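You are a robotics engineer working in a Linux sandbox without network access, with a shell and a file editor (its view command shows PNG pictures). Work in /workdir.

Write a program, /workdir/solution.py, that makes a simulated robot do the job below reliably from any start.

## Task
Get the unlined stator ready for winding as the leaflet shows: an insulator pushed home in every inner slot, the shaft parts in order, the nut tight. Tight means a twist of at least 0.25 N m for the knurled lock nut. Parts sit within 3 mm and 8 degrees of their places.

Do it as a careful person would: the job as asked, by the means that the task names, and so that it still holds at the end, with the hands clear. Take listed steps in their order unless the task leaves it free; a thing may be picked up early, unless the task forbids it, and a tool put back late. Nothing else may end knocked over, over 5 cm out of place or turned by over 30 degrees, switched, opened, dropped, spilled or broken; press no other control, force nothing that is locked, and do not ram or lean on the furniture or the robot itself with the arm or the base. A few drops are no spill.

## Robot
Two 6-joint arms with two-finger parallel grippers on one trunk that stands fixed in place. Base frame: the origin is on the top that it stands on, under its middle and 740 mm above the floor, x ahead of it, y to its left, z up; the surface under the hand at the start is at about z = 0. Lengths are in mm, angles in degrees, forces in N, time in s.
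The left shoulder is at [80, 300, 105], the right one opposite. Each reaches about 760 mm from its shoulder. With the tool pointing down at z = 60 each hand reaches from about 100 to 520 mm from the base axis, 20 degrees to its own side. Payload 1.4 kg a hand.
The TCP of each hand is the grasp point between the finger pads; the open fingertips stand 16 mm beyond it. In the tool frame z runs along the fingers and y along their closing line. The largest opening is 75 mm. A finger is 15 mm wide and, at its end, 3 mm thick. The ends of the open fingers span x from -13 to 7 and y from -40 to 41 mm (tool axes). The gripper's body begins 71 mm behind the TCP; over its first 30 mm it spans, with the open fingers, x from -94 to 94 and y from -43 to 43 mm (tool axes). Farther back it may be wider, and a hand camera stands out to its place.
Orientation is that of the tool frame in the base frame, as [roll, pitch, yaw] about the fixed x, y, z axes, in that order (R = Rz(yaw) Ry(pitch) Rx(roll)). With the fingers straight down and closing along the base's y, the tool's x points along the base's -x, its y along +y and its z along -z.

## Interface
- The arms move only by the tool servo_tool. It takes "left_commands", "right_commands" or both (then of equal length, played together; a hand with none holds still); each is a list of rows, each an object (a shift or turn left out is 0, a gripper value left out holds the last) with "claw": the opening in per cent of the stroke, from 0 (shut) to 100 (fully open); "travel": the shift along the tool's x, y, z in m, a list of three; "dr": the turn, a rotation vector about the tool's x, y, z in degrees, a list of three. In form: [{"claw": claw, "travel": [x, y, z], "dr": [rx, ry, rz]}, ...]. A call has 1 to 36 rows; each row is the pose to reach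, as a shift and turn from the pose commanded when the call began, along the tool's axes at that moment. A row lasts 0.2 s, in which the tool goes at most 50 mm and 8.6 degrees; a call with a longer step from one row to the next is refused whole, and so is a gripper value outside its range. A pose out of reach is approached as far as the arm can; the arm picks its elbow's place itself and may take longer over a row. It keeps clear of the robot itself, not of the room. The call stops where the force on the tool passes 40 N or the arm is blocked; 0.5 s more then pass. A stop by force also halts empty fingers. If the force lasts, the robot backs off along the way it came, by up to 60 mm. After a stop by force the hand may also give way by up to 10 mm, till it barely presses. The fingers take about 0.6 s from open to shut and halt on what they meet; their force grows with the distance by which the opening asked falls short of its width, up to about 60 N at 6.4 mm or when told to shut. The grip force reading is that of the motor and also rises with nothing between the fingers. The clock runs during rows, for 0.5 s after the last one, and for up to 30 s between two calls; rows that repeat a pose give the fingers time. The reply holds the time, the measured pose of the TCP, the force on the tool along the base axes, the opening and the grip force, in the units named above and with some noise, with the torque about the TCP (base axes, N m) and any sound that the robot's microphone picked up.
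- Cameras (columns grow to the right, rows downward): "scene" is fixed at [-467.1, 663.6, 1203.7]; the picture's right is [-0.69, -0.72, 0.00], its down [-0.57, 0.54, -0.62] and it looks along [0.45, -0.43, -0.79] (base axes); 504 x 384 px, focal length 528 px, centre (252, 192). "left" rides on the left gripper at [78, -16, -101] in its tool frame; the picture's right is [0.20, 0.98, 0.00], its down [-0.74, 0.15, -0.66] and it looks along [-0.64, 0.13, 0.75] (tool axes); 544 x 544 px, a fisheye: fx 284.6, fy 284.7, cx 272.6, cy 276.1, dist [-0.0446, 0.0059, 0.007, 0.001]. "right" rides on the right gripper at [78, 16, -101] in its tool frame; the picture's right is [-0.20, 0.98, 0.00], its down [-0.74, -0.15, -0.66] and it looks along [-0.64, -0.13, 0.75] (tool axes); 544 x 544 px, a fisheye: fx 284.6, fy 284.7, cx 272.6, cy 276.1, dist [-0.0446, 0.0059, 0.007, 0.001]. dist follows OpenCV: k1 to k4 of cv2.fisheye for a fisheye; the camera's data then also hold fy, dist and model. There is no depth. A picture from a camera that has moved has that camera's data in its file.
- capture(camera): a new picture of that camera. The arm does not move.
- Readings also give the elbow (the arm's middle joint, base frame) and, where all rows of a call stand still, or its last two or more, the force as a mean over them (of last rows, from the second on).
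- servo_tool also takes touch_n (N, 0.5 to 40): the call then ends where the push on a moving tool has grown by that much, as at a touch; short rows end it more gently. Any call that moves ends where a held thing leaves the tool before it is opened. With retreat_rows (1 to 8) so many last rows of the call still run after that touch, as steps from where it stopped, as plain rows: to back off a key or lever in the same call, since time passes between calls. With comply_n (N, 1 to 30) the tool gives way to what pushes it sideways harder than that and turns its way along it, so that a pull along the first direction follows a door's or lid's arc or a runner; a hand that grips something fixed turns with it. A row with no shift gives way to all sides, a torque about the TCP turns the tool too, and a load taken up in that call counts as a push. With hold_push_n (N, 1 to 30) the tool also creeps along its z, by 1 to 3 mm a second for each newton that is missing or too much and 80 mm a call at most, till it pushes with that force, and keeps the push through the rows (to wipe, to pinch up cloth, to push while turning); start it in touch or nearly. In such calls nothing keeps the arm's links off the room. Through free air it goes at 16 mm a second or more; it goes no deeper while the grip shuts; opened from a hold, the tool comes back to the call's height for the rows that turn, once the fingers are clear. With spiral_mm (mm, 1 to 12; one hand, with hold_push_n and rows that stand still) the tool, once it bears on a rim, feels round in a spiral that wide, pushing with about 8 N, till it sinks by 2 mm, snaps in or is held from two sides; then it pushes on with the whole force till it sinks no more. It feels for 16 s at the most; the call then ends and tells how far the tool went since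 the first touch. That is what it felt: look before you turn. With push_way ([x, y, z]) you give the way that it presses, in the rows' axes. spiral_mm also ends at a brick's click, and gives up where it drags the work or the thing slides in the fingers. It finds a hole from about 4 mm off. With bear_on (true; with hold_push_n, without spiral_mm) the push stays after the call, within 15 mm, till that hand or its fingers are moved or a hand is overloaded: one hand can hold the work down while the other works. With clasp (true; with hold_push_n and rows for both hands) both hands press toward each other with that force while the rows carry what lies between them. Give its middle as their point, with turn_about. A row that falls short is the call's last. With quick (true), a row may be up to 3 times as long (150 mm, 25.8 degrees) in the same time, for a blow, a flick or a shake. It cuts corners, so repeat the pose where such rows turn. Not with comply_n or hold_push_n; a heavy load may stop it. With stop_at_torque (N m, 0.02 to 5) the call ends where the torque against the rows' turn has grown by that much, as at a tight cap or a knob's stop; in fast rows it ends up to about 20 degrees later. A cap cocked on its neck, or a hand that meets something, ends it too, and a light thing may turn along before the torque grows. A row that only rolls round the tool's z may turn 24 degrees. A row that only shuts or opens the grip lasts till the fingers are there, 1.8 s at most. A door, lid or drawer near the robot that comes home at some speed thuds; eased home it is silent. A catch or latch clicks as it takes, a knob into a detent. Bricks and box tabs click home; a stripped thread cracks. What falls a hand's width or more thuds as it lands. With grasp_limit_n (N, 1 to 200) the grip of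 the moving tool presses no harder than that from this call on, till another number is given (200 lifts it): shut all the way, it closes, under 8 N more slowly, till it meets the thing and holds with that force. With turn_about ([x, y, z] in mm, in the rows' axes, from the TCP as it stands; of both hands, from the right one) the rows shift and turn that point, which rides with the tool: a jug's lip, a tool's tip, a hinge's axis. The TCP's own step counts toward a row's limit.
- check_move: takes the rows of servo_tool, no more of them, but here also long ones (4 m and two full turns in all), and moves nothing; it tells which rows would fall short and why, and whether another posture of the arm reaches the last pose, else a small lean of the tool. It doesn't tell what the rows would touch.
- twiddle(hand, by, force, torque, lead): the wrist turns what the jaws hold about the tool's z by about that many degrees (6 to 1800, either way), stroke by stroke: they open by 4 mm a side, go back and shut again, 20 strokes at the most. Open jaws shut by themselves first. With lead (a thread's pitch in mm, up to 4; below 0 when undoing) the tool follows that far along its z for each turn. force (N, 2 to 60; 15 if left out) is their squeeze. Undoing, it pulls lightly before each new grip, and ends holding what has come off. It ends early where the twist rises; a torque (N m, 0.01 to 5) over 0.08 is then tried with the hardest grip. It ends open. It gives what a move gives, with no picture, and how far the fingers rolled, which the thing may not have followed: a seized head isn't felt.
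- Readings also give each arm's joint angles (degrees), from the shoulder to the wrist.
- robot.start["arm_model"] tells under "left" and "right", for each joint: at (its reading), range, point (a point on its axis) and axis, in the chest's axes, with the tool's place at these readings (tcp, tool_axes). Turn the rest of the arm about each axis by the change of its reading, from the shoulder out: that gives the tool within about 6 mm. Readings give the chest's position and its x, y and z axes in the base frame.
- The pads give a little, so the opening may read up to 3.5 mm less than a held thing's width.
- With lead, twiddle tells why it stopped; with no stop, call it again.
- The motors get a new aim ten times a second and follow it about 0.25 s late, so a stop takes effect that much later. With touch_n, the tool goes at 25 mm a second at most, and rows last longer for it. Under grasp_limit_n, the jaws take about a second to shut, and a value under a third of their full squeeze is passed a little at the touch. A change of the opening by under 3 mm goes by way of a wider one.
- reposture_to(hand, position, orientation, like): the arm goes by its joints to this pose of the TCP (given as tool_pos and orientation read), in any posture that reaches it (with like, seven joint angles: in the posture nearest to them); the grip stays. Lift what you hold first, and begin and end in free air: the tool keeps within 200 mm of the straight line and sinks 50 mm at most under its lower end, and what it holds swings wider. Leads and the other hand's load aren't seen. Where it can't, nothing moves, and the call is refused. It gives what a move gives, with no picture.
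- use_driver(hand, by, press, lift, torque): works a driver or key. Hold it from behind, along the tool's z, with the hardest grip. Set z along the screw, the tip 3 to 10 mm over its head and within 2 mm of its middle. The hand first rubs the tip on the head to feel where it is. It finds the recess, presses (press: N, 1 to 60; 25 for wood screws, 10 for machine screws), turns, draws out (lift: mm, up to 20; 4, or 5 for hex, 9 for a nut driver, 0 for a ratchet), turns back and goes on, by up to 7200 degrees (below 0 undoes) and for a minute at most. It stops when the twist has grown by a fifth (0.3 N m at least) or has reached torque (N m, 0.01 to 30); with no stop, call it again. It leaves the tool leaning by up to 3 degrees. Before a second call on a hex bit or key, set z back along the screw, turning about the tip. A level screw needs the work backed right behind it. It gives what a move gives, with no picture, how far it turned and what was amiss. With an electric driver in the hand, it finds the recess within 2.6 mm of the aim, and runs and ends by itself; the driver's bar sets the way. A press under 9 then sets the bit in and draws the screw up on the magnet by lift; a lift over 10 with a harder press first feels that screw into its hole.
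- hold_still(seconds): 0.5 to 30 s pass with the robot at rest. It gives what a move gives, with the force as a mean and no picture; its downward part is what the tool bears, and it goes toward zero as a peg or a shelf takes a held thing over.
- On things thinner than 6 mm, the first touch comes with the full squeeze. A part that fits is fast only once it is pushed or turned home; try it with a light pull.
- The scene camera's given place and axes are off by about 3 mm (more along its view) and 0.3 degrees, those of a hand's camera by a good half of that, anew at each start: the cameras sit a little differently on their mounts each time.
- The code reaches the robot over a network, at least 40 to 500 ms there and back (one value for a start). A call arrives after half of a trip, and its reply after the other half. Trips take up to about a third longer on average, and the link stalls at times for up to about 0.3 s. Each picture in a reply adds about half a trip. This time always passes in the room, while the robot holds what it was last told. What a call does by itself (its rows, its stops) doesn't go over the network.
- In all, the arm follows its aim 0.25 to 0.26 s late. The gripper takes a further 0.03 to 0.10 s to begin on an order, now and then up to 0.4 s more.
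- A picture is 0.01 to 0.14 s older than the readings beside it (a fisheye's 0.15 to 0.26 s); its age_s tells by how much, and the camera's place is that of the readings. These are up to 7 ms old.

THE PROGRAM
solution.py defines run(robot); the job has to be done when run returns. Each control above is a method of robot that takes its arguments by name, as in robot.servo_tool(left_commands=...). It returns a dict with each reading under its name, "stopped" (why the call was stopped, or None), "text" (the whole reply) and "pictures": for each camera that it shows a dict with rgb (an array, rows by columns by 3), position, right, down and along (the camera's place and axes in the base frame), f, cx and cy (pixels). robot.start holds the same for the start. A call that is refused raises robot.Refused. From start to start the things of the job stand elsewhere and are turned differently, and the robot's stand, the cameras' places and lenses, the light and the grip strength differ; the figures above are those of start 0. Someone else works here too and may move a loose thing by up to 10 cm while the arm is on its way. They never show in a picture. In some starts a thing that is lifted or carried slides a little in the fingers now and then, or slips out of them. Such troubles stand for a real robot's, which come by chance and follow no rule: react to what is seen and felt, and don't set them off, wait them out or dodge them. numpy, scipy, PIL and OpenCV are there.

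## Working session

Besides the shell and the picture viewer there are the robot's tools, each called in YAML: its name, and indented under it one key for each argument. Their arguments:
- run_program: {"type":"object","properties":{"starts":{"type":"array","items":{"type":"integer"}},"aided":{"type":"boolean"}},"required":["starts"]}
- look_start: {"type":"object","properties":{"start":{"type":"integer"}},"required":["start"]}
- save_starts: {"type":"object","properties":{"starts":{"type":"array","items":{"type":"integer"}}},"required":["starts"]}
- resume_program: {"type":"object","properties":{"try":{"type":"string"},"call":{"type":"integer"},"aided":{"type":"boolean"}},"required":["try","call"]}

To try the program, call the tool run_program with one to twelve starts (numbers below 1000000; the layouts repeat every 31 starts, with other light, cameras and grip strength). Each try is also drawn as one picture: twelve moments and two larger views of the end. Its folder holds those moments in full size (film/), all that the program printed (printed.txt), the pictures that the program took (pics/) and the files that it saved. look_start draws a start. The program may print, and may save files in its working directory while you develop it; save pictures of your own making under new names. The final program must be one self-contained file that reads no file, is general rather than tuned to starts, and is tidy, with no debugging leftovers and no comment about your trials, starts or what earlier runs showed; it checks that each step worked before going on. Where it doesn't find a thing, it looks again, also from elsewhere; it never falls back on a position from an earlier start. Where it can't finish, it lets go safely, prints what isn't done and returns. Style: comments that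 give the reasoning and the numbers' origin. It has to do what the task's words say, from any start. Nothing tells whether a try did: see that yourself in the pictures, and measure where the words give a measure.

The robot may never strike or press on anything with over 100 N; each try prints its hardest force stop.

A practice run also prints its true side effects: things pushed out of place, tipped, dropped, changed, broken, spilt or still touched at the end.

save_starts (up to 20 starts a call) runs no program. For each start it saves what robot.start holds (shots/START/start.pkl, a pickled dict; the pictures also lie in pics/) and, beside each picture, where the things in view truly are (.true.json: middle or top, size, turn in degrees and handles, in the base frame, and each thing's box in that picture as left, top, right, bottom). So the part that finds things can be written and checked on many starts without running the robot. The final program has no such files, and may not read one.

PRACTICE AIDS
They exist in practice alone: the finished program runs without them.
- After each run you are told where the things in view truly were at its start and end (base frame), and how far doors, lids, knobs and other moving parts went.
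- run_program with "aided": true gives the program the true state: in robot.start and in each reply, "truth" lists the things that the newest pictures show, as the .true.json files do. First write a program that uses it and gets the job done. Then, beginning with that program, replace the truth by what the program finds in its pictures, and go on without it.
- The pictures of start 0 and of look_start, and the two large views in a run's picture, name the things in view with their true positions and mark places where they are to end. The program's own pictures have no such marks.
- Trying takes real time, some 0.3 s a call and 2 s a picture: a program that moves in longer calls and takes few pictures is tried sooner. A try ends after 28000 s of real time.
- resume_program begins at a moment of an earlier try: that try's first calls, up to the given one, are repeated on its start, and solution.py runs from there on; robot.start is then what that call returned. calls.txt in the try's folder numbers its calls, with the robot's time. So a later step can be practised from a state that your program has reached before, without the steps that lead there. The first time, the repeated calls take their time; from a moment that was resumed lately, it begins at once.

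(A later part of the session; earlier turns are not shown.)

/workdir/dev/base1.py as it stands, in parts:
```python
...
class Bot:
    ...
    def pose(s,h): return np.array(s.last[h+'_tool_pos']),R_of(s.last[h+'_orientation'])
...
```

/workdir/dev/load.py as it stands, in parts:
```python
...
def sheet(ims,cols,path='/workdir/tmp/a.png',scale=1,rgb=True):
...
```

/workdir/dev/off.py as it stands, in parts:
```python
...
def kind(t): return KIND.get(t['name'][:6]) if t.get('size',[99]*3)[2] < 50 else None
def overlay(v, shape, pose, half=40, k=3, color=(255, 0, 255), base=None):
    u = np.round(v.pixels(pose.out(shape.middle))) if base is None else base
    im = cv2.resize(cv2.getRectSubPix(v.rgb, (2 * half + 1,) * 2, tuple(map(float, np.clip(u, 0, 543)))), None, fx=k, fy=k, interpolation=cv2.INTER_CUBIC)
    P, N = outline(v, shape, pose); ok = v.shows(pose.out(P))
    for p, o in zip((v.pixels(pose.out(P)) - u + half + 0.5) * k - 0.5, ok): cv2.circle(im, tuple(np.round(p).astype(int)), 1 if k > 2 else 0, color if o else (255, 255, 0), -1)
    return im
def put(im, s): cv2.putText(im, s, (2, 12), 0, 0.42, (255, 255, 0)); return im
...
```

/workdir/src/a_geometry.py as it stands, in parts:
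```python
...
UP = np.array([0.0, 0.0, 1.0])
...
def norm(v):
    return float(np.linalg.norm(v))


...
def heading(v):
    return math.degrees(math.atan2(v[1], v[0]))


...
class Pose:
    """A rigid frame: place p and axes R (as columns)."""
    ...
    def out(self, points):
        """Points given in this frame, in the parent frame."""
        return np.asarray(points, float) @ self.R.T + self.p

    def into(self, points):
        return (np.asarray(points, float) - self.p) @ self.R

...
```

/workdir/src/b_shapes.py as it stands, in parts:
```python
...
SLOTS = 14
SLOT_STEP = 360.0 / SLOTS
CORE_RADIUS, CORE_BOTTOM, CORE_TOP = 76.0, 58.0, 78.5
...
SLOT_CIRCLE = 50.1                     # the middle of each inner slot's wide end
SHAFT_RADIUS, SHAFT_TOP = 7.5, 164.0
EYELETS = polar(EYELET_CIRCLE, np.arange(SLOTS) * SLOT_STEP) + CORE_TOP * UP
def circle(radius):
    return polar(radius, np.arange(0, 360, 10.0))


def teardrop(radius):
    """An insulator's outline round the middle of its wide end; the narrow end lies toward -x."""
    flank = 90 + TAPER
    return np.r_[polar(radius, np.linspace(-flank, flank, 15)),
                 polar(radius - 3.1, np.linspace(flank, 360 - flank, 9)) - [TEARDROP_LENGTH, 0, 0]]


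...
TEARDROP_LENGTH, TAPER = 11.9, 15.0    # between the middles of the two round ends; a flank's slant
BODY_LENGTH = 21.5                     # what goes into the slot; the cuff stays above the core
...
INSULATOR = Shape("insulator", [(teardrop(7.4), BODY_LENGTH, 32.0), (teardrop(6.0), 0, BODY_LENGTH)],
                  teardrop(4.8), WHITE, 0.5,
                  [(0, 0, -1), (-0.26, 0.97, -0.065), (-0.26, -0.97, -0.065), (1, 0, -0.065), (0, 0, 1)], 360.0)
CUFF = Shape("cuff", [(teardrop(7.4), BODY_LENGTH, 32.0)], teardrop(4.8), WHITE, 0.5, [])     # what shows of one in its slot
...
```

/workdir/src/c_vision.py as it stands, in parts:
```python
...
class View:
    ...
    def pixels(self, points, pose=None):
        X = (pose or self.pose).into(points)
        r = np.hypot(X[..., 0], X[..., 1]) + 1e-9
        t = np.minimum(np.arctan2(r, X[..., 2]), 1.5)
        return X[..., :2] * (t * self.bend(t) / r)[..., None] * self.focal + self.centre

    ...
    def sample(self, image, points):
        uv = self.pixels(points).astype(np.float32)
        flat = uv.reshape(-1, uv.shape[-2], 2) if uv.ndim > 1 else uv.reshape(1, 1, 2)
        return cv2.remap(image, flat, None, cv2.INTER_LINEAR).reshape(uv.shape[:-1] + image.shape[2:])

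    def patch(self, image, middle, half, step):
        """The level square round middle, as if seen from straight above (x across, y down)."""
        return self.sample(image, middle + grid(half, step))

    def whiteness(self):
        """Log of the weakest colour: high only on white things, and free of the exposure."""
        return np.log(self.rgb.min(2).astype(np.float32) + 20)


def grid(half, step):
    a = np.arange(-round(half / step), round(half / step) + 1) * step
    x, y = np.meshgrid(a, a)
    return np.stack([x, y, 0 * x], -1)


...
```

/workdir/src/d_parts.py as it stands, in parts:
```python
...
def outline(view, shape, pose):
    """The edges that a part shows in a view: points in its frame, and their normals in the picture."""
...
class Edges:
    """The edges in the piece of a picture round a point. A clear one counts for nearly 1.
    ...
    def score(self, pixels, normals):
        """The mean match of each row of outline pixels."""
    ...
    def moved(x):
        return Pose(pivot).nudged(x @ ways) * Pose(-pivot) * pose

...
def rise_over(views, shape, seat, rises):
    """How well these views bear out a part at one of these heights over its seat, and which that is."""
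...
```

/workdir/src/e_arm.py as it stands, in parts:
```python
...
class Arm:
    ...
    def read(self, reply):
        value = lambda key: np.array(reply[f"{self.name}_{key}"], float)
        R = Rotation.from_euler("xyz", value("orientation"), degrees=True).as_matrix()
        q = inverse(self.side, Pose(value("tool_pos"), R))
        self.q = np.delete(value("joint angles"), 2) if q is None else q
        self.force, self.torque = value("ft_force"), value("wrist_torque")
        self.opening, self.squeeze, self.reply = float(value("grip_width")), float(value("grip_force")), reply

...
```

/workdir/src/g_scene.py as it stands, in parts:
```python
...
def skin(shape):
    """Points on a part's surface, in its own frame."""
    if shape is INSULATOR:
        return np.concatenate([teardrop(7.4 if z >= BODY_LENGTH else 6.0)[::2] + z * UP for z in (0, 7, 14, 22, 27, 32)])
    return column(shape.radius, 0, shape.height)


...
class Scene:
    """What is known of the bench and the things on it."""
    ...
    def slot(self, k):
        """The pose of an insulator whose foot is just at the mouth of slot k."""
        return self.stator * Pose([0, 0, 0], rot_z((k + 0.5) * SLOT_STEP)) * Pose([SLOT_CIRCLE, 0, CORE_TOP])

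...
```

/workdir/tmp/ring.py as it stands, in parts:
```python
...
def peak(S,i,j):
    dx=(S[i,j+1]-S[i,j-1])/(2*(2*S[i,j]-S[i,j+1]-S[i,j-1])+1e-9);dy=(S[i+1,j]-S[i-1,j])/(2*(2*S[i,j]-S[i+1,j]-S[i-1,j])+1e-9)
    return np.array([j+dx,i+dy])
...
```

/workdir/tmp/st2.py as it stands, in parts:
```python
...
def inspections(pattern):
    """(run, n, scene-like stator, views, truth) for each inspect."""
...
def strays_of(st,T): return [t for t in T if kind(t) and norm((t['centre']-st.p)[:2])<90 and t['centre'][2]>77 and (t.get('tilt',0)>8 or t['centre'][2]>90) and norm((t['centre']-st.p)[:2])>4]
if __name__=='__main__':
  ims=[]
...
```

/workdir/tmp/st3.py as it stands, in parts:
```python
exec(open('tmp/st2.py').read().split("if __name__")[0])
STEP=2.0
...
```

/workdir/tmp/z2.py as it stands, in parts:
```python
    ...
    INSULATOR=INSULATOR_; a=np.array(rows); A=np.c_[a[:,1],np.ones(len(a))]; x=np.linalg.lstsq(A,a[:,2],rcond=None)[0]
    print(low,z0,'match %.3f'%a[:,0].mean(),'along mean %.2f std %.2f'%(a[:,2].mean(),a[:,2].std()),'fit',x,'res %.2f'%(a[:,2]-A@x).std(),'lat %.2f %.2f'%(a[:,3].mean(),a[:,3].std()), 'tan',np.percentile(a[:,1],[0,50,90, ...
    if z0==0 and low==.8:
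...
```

```bash
cd /workdir; cat > tmp/st4.py <<'EOF'
exec(open('tmp/st2.py').read().split("if __name__")[0])
from scipy.ndimage import uniform_filter, map_coordinates
VSTEP=2.0
VOX=np.array([grid(92,VSTEP)+z*UP for z in np.arange(76,118,VSTEP)])
def surplus(sc,view,lined):
    white=cv2.GaussianBlur(view.whiteness(),(0,0),0.7)
    dark,bright=np.percentile(view.patch(white,sc.stator.p+CORE_TOP*UP,52,1.0),(25,98))
    expected=np.ones_like(white)
    def paint(image,points,value): cv2.fillConvexPoly(image,cv2.convexHull(np.round(view.pixels(points)).astype(np.int32)),value)
    paint(expected,sc.stator.out(circle(CORE_RADIUS-2)+CORE_TOP*UP),0.5)
    for e in EYELETS: paint(expected,sc.stator.out(e+circle(7.)),1)
    for k in lined: paint(expected,sc.slot(k).out(np.r_[teardrop(8.),teardrop(8.)+11.5*UP]),1)
    ev=np.clip((white-dark)/(0.6*(bright-dark)),0,1)-expected
    paint(ev,sc.stator.out(np.r_[circle(9.)+CORE_TOP*UP,circle(9.)+SHAFT_TOP*UP]),0)
    return ev
RS=Rotation.random(1200,random_state=0).as_matrix()
BODY=np.concatenate([np.r_[teardrop(5.)[::3],[[-5,0,0]]]+z*UP for z in (2,9,16,23,30)])-INSULATOR.middle
def find(sc,views,lined):
    P=sc.stator.out(VOX).reshape(-1,VOX.shape[2],3)
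    vol=np.mean([v.sample(surplus(sc,v,lined),P) for v in views],0).reshape(VOX.shape[:-1])
    sm=uniform_filter(vol,(5,7,7)); sm[:3]=-1; sm[13:]=-1; peak=VOX[np.unravel_index(sm.argmax(),sm.shape)]
    best=(-1,)
    sh=np.array([grid(8,2.)+z*UP for z in np.arange(84,102,2.)]).reshape(-1,3)+peak*[1,1,0]
    fine=uniform_filter(vol,2)
    for R in RS:
        pts=sh[:,None]+BODY@R.T; idx=np.clip(np.round((pts-VOX[0,0,0])/VSTEP).astype(int),0,np.array(vol.shape[::-1])-1)
        s=vol[idx[...,2],idx[...,1],idx[...,0]].mean(1)
        if s.max()>best[0]: best=(s.max(),sh[s.argmax()],R)
    return sm.max(),peak,best,vol
if __name__=='__main__':
  ims=[]
  for run,n,st,views,T in inspections(sys.argv[1]):
    S=strays_of(st,T); sc=Scene(st)
    seated=[t for t in T if kind(t) is INSULATOR and abs(t['centre'][2]-73)<4]
    lined={k for k in range(SLOTS) if any(norm((sc.slot(k).out(INSULATOR.middle)-t['centre'])[:2])<6 for t in seated)}
    if any(kind(t) not in (None,INSULATOR) and norm((t['centre']-st.p)[:2])<5 for t in T) or len(views)<2: continue
    t0=time.time(); m,peak,(s,c,R),vol=find(sc,views,lined); pose=st*Pose(c-R@INSULATOR.middle,R)
    print(run,n,len(views),len(lined),'%.2f %.2f'%(m,s),st.out(c).round(),'tilt %d'%math.degrees(math.acos(abs(pose.R[2,2]))),'az %d'%heading(pose.R[:,2]),[(t['centre'],t['yaw'],t['tilt']) for t in S],'%.1fs'%(time.time()-t0))
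    if S:
        for v in views:
            u=np.round(v.pixels(st.p+CORE_TOP*UP)); ims.append(put(overlay(v,INSULATOR,pose,105,2,base=u),'%d'%n))
        ims.append(cv2.resize(cv2.getRectSubPix(np.float32(np.clip(surplus(sc,v,lined)*200+140,0,255)),(211,211),tuple(u)),(422,422)))
  if ims: sheet(ims,4)
EOF
export OMP_NUM_THREADS=1; python3 tmp/st4.py '027_start5[36]'; python3 tmp/st4.py '028_start[34]*'; python3 tmp/st4.py '027_start5[36]' >/dev/null
```

```text
027_start53 228 3 4 0.02 0.03 [280.  19.  90.] tilt 38 az 121 [] 2.0s
027_start53 430 3 10 0.29 0.29 [288.  37.  86.] tilt 21 az -58 [([288.0, 42.0, 92.0], -156.0, 35)] 2.2s
027_start53 623 3 12 0.49 0.50 [277.  63.  86.] tilt 37 az -34 [([275.0, 68.0, 90.0], -50.0, 63), ([294.0, 33.0, 84.0], -140.0, 86)] 1.9s
027_start53 731 3 12 0.49 0.50 [277.  63.  86.] tilt 37 az -34 [([275.0, 68.0, 90.0], -50.0, 63), ([294.0, 32.0, 84.0], -140.0, 86)] 1.7s
027_start53 830 3 12 0.49 0.50 [277.  63.  86.] tilt 37 az -34 [([275.0, 68.0, 90.0], -50.0, 63), ([294.0, 32.0, 84.0], -140.0, 86)] 1.7s
027_start53 929 3 12 0.49 0.50 [275.  63.  88.] tilt 37 az -34 [([275.0, 68.0, 90.0], -50.0, 63), ([294.0, 32.0, 84.0], -140.0, 86)] 1.8s
027_start56 299 3 7 0.09 0.15 [273. 328.  90.] tilt 26 az 172 [([278.0, 334.0, 190.0], 160.0, 41), ([279.0, 386.0, 184.0], -157.0, 16), ([237.0, 374.0, 193.0], -87.0, 29)] 1.8s
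027_start56 511 3 13 0.09 0.14 [322. 428.  84.] tilt 44 az -131 [([311.0, 424.0, 95.0], -119.0, 86)] 1.7s
027_start56 529 3 13 0.07 0.13 [322. 428.  84.] tilt 44 az -131 [([311.0, 424.0, 95.0], -119.0, 86)] 1.6s
027_start56 581 3 13 0.08 0.13 [322. 428.  84.] tilt 44 az -131 [([311.0, 424.0, 95.0], -119.0, 86)] 1.9s
028_start33 487 3 13 0.00 0.04 [295. -10.  92.] tilt 30 az 135 [] 1.5s
028_start42 510 3 14 0.02 0.08 [336. 151.  84.] tilt 45 az 136 [] 1.5s
028_start44 496 3 14 0.00 0.00 [287.  -3.  88.] tilt 34 az -114 [] 1.6s
028_start44 514 3 14 0.00 0.00 [285. -11.  98.] tilt 29 az -127 [] 2.0s
028_start44 532 3 14 0.00 0.00 [285.  -9.  84.] tilt 21 az -130 [] 2.2s
028_start46 300 3 6 0.34 0.35 [283. -16.  88.] tilt 50 az -66 [([229.0, 26.0, 190.0], 81.0, 29), ([257.0, 82.0, 194.0], -151.0, 24)] 1.9s
028_start46 548 3 14 0.20 0.18 [281. -26.  84.] tilt 16 az 93 [] 1.7s
028_start46 557 3 14 0.21 0.19 [281. -26.  84.] tilt 16 az 93 [] 1.8s
028_start46 654 3 14 0.00 0.00 [287.  44.  96.] tilt 15 az 120 [] 2.2s
028_start46 663 3 14 0.00 0.00 [287.  44. 100.] tilt 15 az 120 [] 2.1s
028_start46 681 3 14 0.00 0.00 [287.  46.  96.] tilt 34 az -114 [] 2.4s
028_start46 699 3 14 0.00 0.00 [285.  40.  90.] tilt 31 az 79 [] 1.9s
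028_start49 545 3 14 0.00 0.05 [294.  91.  84.] tilt 28 az -18 [] 1.9s
```

View /workdir/tmp/a.png

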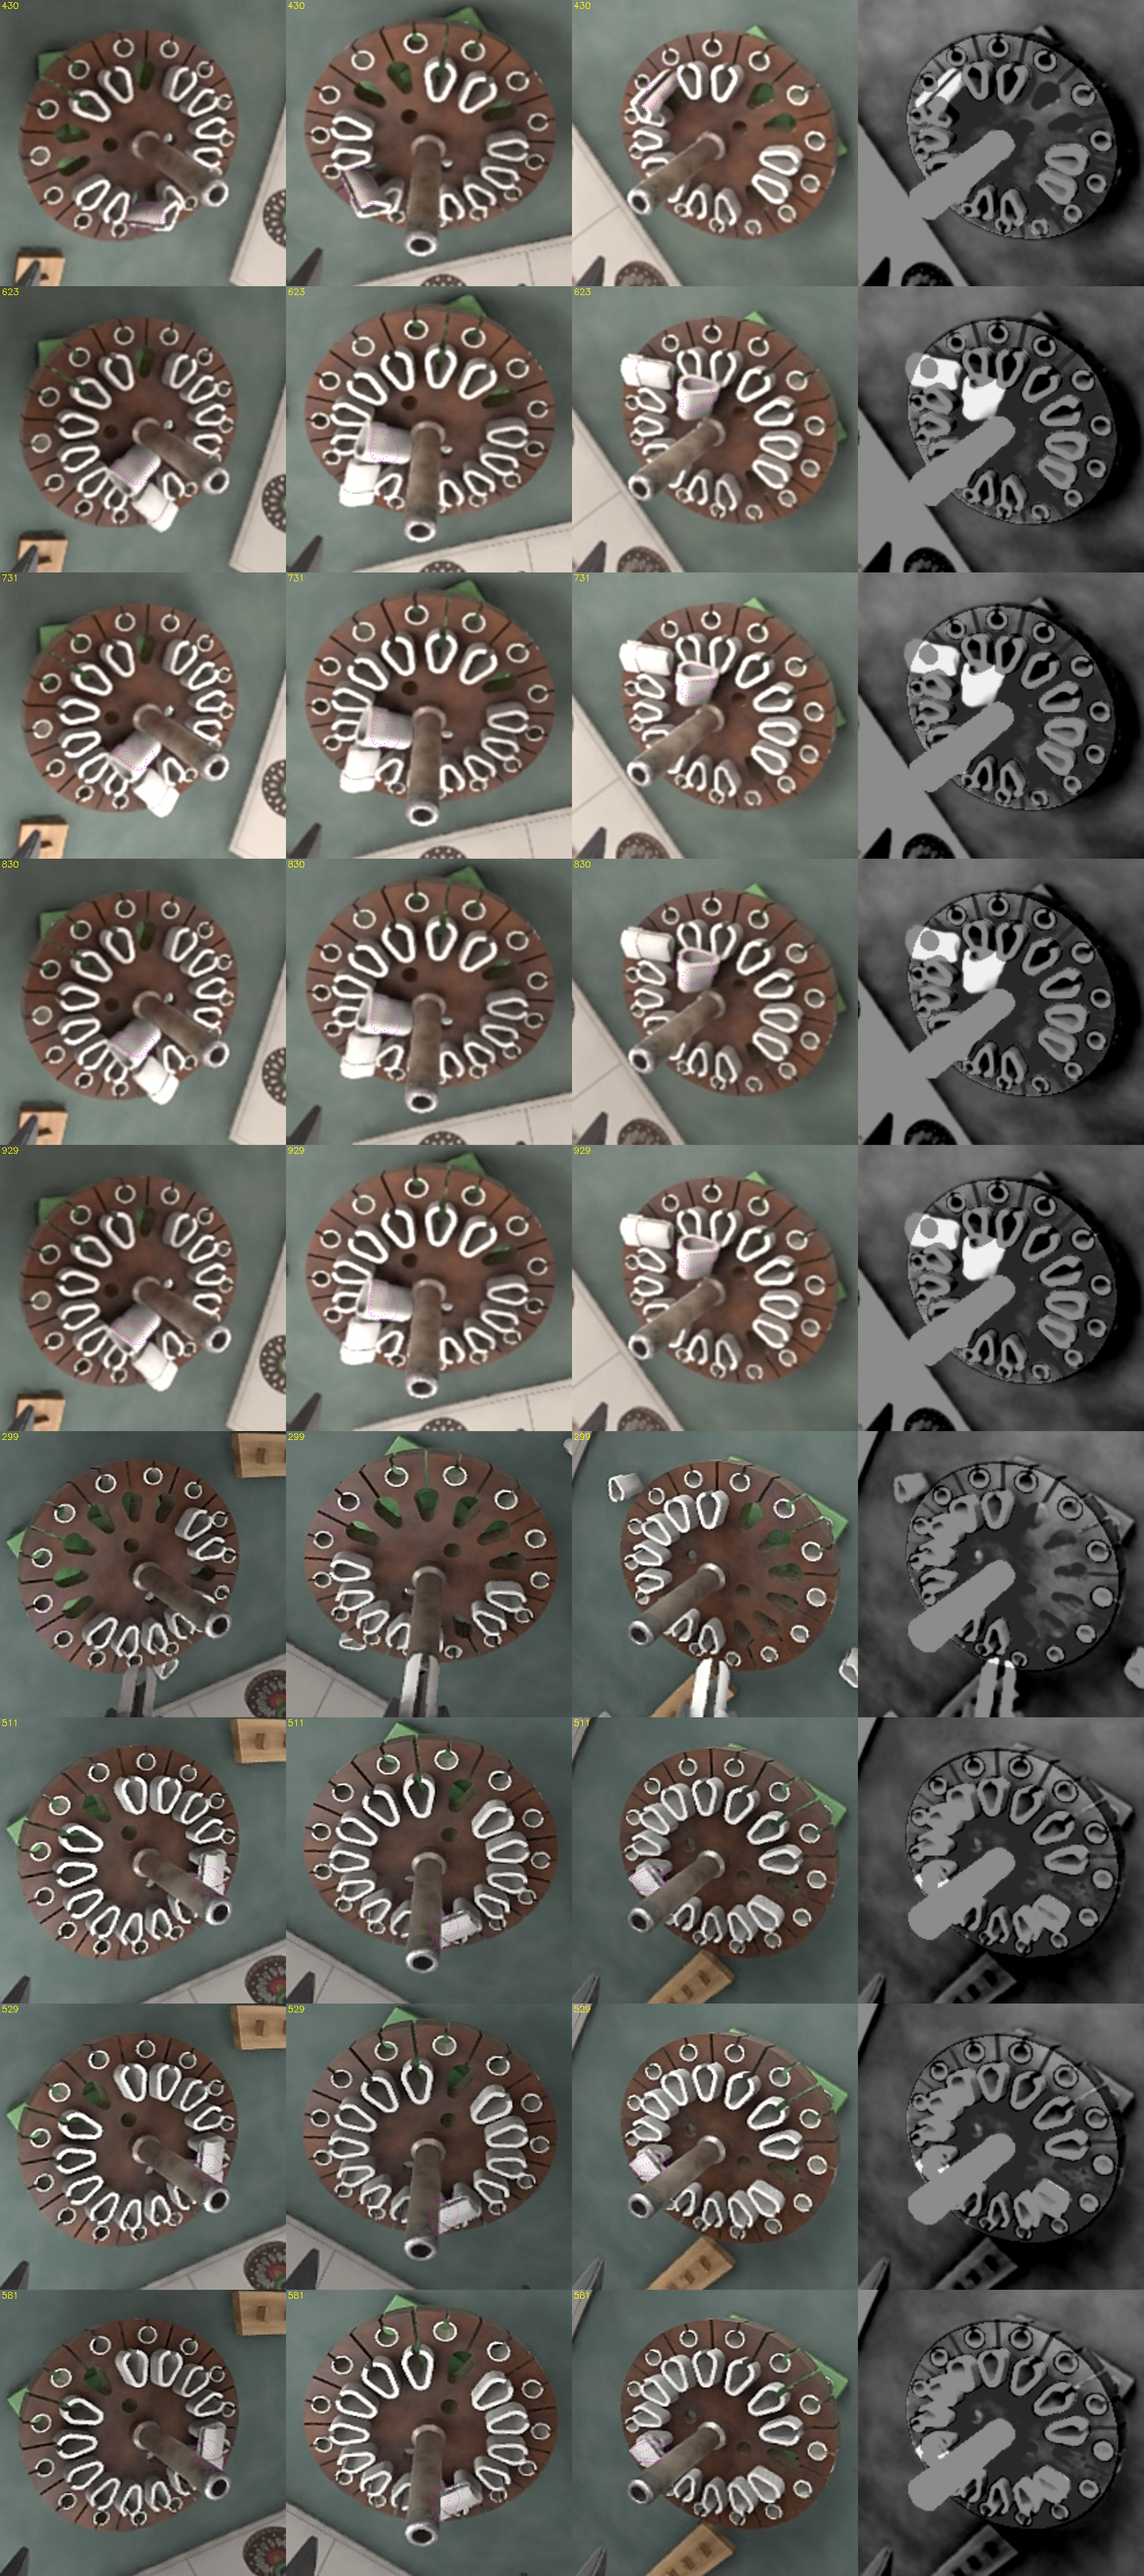

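```bash
cd /workdir; cat > tmp/st5.py <<'EOF'
exec(open('tmp/st2.py').read().split("if __name__")[0])
from scipy.ndimage import uniform_filter
VSTEP=2.0
FACE=grid(96,VSTEP)
def surplus(sc,view,lined):
    white=cv2.GaussianBlur(view.whiteness(),(0,0),0.7)
    dark,bright=np.percentile(view.patch(white,sc.stator.p+CORE_TOP*UP,52,1.0),(25,98))
    s=(white-dark)/(bright-dark)
    expected=np.full_like(white,1.0)
    def paint(image,points,value): cv2.fillConvexPoly(image,cv2.convexHull(np.round(view.pixels(points)).astype(np.int32)),value)
    paint(expected,sc.stator.out(circle(CORE_RADIUS-2)+CORE_TOP*UP),0.4)
    for e in EYELETS: paint(expected,sc.stator.out(e+circle(7.)),0.65)
    for k in lined: paint(expected,sc.slot(k).out(np.r_[teardrop(8.),teardrop(8.)+11.5*UP]),0.7)
    ev=np.clip(np.clip(s,0,1)-expected,-0.3,0.3)
    paint(ev,sc.stator.out(np.r_[circle(9.)+CORE_TOP*UP,circle(9.)+SHAFT_TOP*UP]),0)
    return ev
def relief(sc,lined,P):
    """heights under world points"""
    q=sc.stator.into(P); r=np.hypot(q[...,0],q[...,1]); a=np.degrees(np.arctan2(q[...,1],q[...,0]))%360
    k=(a//SLOT_STEP).astype(int)%SLOTS; b=np.radians(a%SLOT_STEP-SLOT_STEP/2); x,y=r*np.cos(b)-SLOT_CIRCLE,r*np.sin(b)
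    t=np.clip(x,-TEARDROP_LENGTH,0); d=np.hypot(x-t,y)-0.26*t
    L=np.isin(k,list(lined))
    return np.select([r<SHAFT_RADIUS,L&(d<7.4),~L&(d<6.5),r<CORE_RADIUS],[SHAFT_TOP,89.,CORE_TOP-8,CORE_TOP],0.)
RS=Rotation.random(1200,random_state=0).as_matrix()
BODY=np.concatenate([np.r_[teardrop(5.)[::4],[[-5,0,0]]]+z*UP for z in (3,12,20,29)])-INSULATOR.middle
def find(sc,views,lined,W=2.0):
    E=[surplus(sc,v,lined) for v in views]
    VOX=np.array([grid(76,VSTEP)+z*UP for z in np.arange(84,102,VSTEP)])+sc.stator.p
    P=VOX.reshape(-1,VOX.shape[2],3)
    vol=np.mean([v.sample(e,P) for v,e in zip(views,E)],0).reshape(VOX.shape[:-1])
    sm=uniform_filter(vol,(3,8,8))*(VOX[...,2]>relief(sc,lined,VOX)+4)*(np.linalg.norm((VOX-sc.stator.p)[...,:2],axis=-1)<76); peak=VOX[np.unravel_index(sm.argmax(),sm.shape)]
    edges=[Edges(v,INSULATOR,peak,1.2,25) for v in views]
    C=(grid(10,2.)+peak).reshape(-1,3); S=skin(INSULATOR)-INSULATOR.middle; cand=[]
    for R in RS:
        pts=S@R.T; c=C.copy(); c[:,2]=(relief(sc,lined,C[:,None]+pts)-pts[:,2]).max(1)
        inner=np.mean([v.sample(e,c[:,None]+BODY@R.T).mean(1) for v,e in zip(views,E)],0)-0.004*(c[:,2]-84)
        pose=Pose(peak-R@INSULATOR.middle,R); es=0
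        for v,e in zip(views,edges):
            p,n=outline(v,INSULATOR,pose); es=es+e.score(v.pixels(pose.out(p))[None]+(v.pixels(c)-v.pixels(peak))[:,None],n)/len(views)
        s=es+W*inner; i=s.argmax(); cand.append((s[i],es[i],inner[i],c[i],R))
    return sm.max(),peak,max(cand,key=lambda c:c[0])
if __name__=='__main__':
  ims=[]
  for run,n,st,views,T in inspections(sys.argv[1]):
    if len(sys.argv)>2 and str(n) not in sys.argv[2:]: continue
    S=strays_of(st,T); sc=Scene(st); sc.lined=set()
    cuffs=[rise_over(views,CUFF,sc.slot(k).moved(-BODY_LENGTH*UP),np.arange(-1,16,0.5)) for k in range(SLOTS)]
    seated=[t for t in T if kind(t) is INSULATOR and abs(t['centre'][2]-73)<4]
    lined={k for k in range(SLOTS) if cuffs[k][0]>0.45 or any(norm((sc.slot(k).out(INSULATOR.middle)-t['centre'])[:2])<6 for t in seated)}
    if any(kind(t) not in (None,INSULATOR) and norm((t['centre']-st.p)[:2])<5 for t in T) or len(views)<2: continue
    t0=time.time(); m,peak,(s,es,inner,c,R)=find(sc,views,lined); pose=Pose(c-R@INSULATOR.middle,R)
    print(run,n,len(views),len(lined),'%.2f | %.2f %.2f %.2f'%(m,s,es,inner),peak.round(),c.round(),'tilt %d'%math.degrees(math.acos(abs(pose.R[2,2]))),'az %d'%heading(pose.R[:,2]),[(t['centre'],t['yaw'],t['tilt']) for t in S],'%.1fs'%(time.time()-t0))
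    if S:
        for v in views:
            u=np.round(v.pixels(c)); ims.append(put(overlay(v,INSULATOR,pose,45,3,base=u),'%d'%n))
        ims.append(cv2.resize(cv2.getRectSubPix(np.float32(np.clip(surplus(sc,v,lined)*400+128,0,255)),(91,91),tuple(u)),(273,273)))
  if ims: sheet(ims,4)
EOF
export OMP_NUM_THREADS=1; python3 tmp/st5.py '028_start[34]*' 487 510 496 300 548 545 & sleep 1;  python3 tmp/st5.py '027_start5[36]' 228 430 623 511; wait; python3 tmp/st5.py '027_start5[36]' 430 623 511 >/dev/null
```

```text
027_start53 228 3 4 0.01 | 0.06 0.16 -0.05 [295.  89.  84.] [305.  87.  88.] tilt 86 az -108 [] 7.4s
027_start53 430 3 10 0.12 | 0.63 0.46 0.08 [287.  39.  90.] [287.  39.  89.] tilt 43 az 15 [([288.0, 42.0, 92.0], -156.0, 35)] 6.6s
027_start53 623 3 12 0.29 | 1.06 0.61 0.22 [295.  33.  84.] [293.  33.  87.] tilt 77 az -47 [([275.0, 68.0, 90.0], -50.0, 63), ([294.0, 33.0, 84.0], -140.0, 86)] 7.0s
027_start56 511 3 13 0.19 | 0.50 0.39 0.06 [319. 431.  84.] [309. 425.  98.] tilt 86 az 162 [([311.0, 424.0, 95.0], -119.0, 86)] 7.0s
028_start33 487 3 13 -0.00 | 0.29 0.28 0.01 [209. -86.  84.] [219. -84.  14.] tilt 54 az -90 [] 8.2s
028_start42 510 3 14 -0.00 | 0.17 0.15 0.01 [210. 113.  84.] [220. 105.   6.] tilt 85 az -79 [] 6.7s
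028_start44 496 3 14 0.04 | 0.38 0.36 0.01 [331.  -9.  84.] [327. -15.  95.] tilt 86 az 85 [] 7.1s
028_start46 300 3 6 0.14 | 0.41 0.22 0.10 [283. -20.  84.] [289. -18.  87.] tilt 80 az 12 [([229.0, 26.0, 190.0], 81.0, 29), ([257.0, 82.0, 194.0], -151.0, 24)] 6.8s
028_start46 548 3 14 0.04 | 0.20 0.26 -0.03 [277. -20.  84.] [273. -10.  94.] tilt 73 az 85 [] 6.5s
028_start49 545 3 14 0.00 | 0.08 0.24 -0.08 [296.  91.  84.] [306.  87.  98.] tilt 29 az 122 [] 7.1s
```

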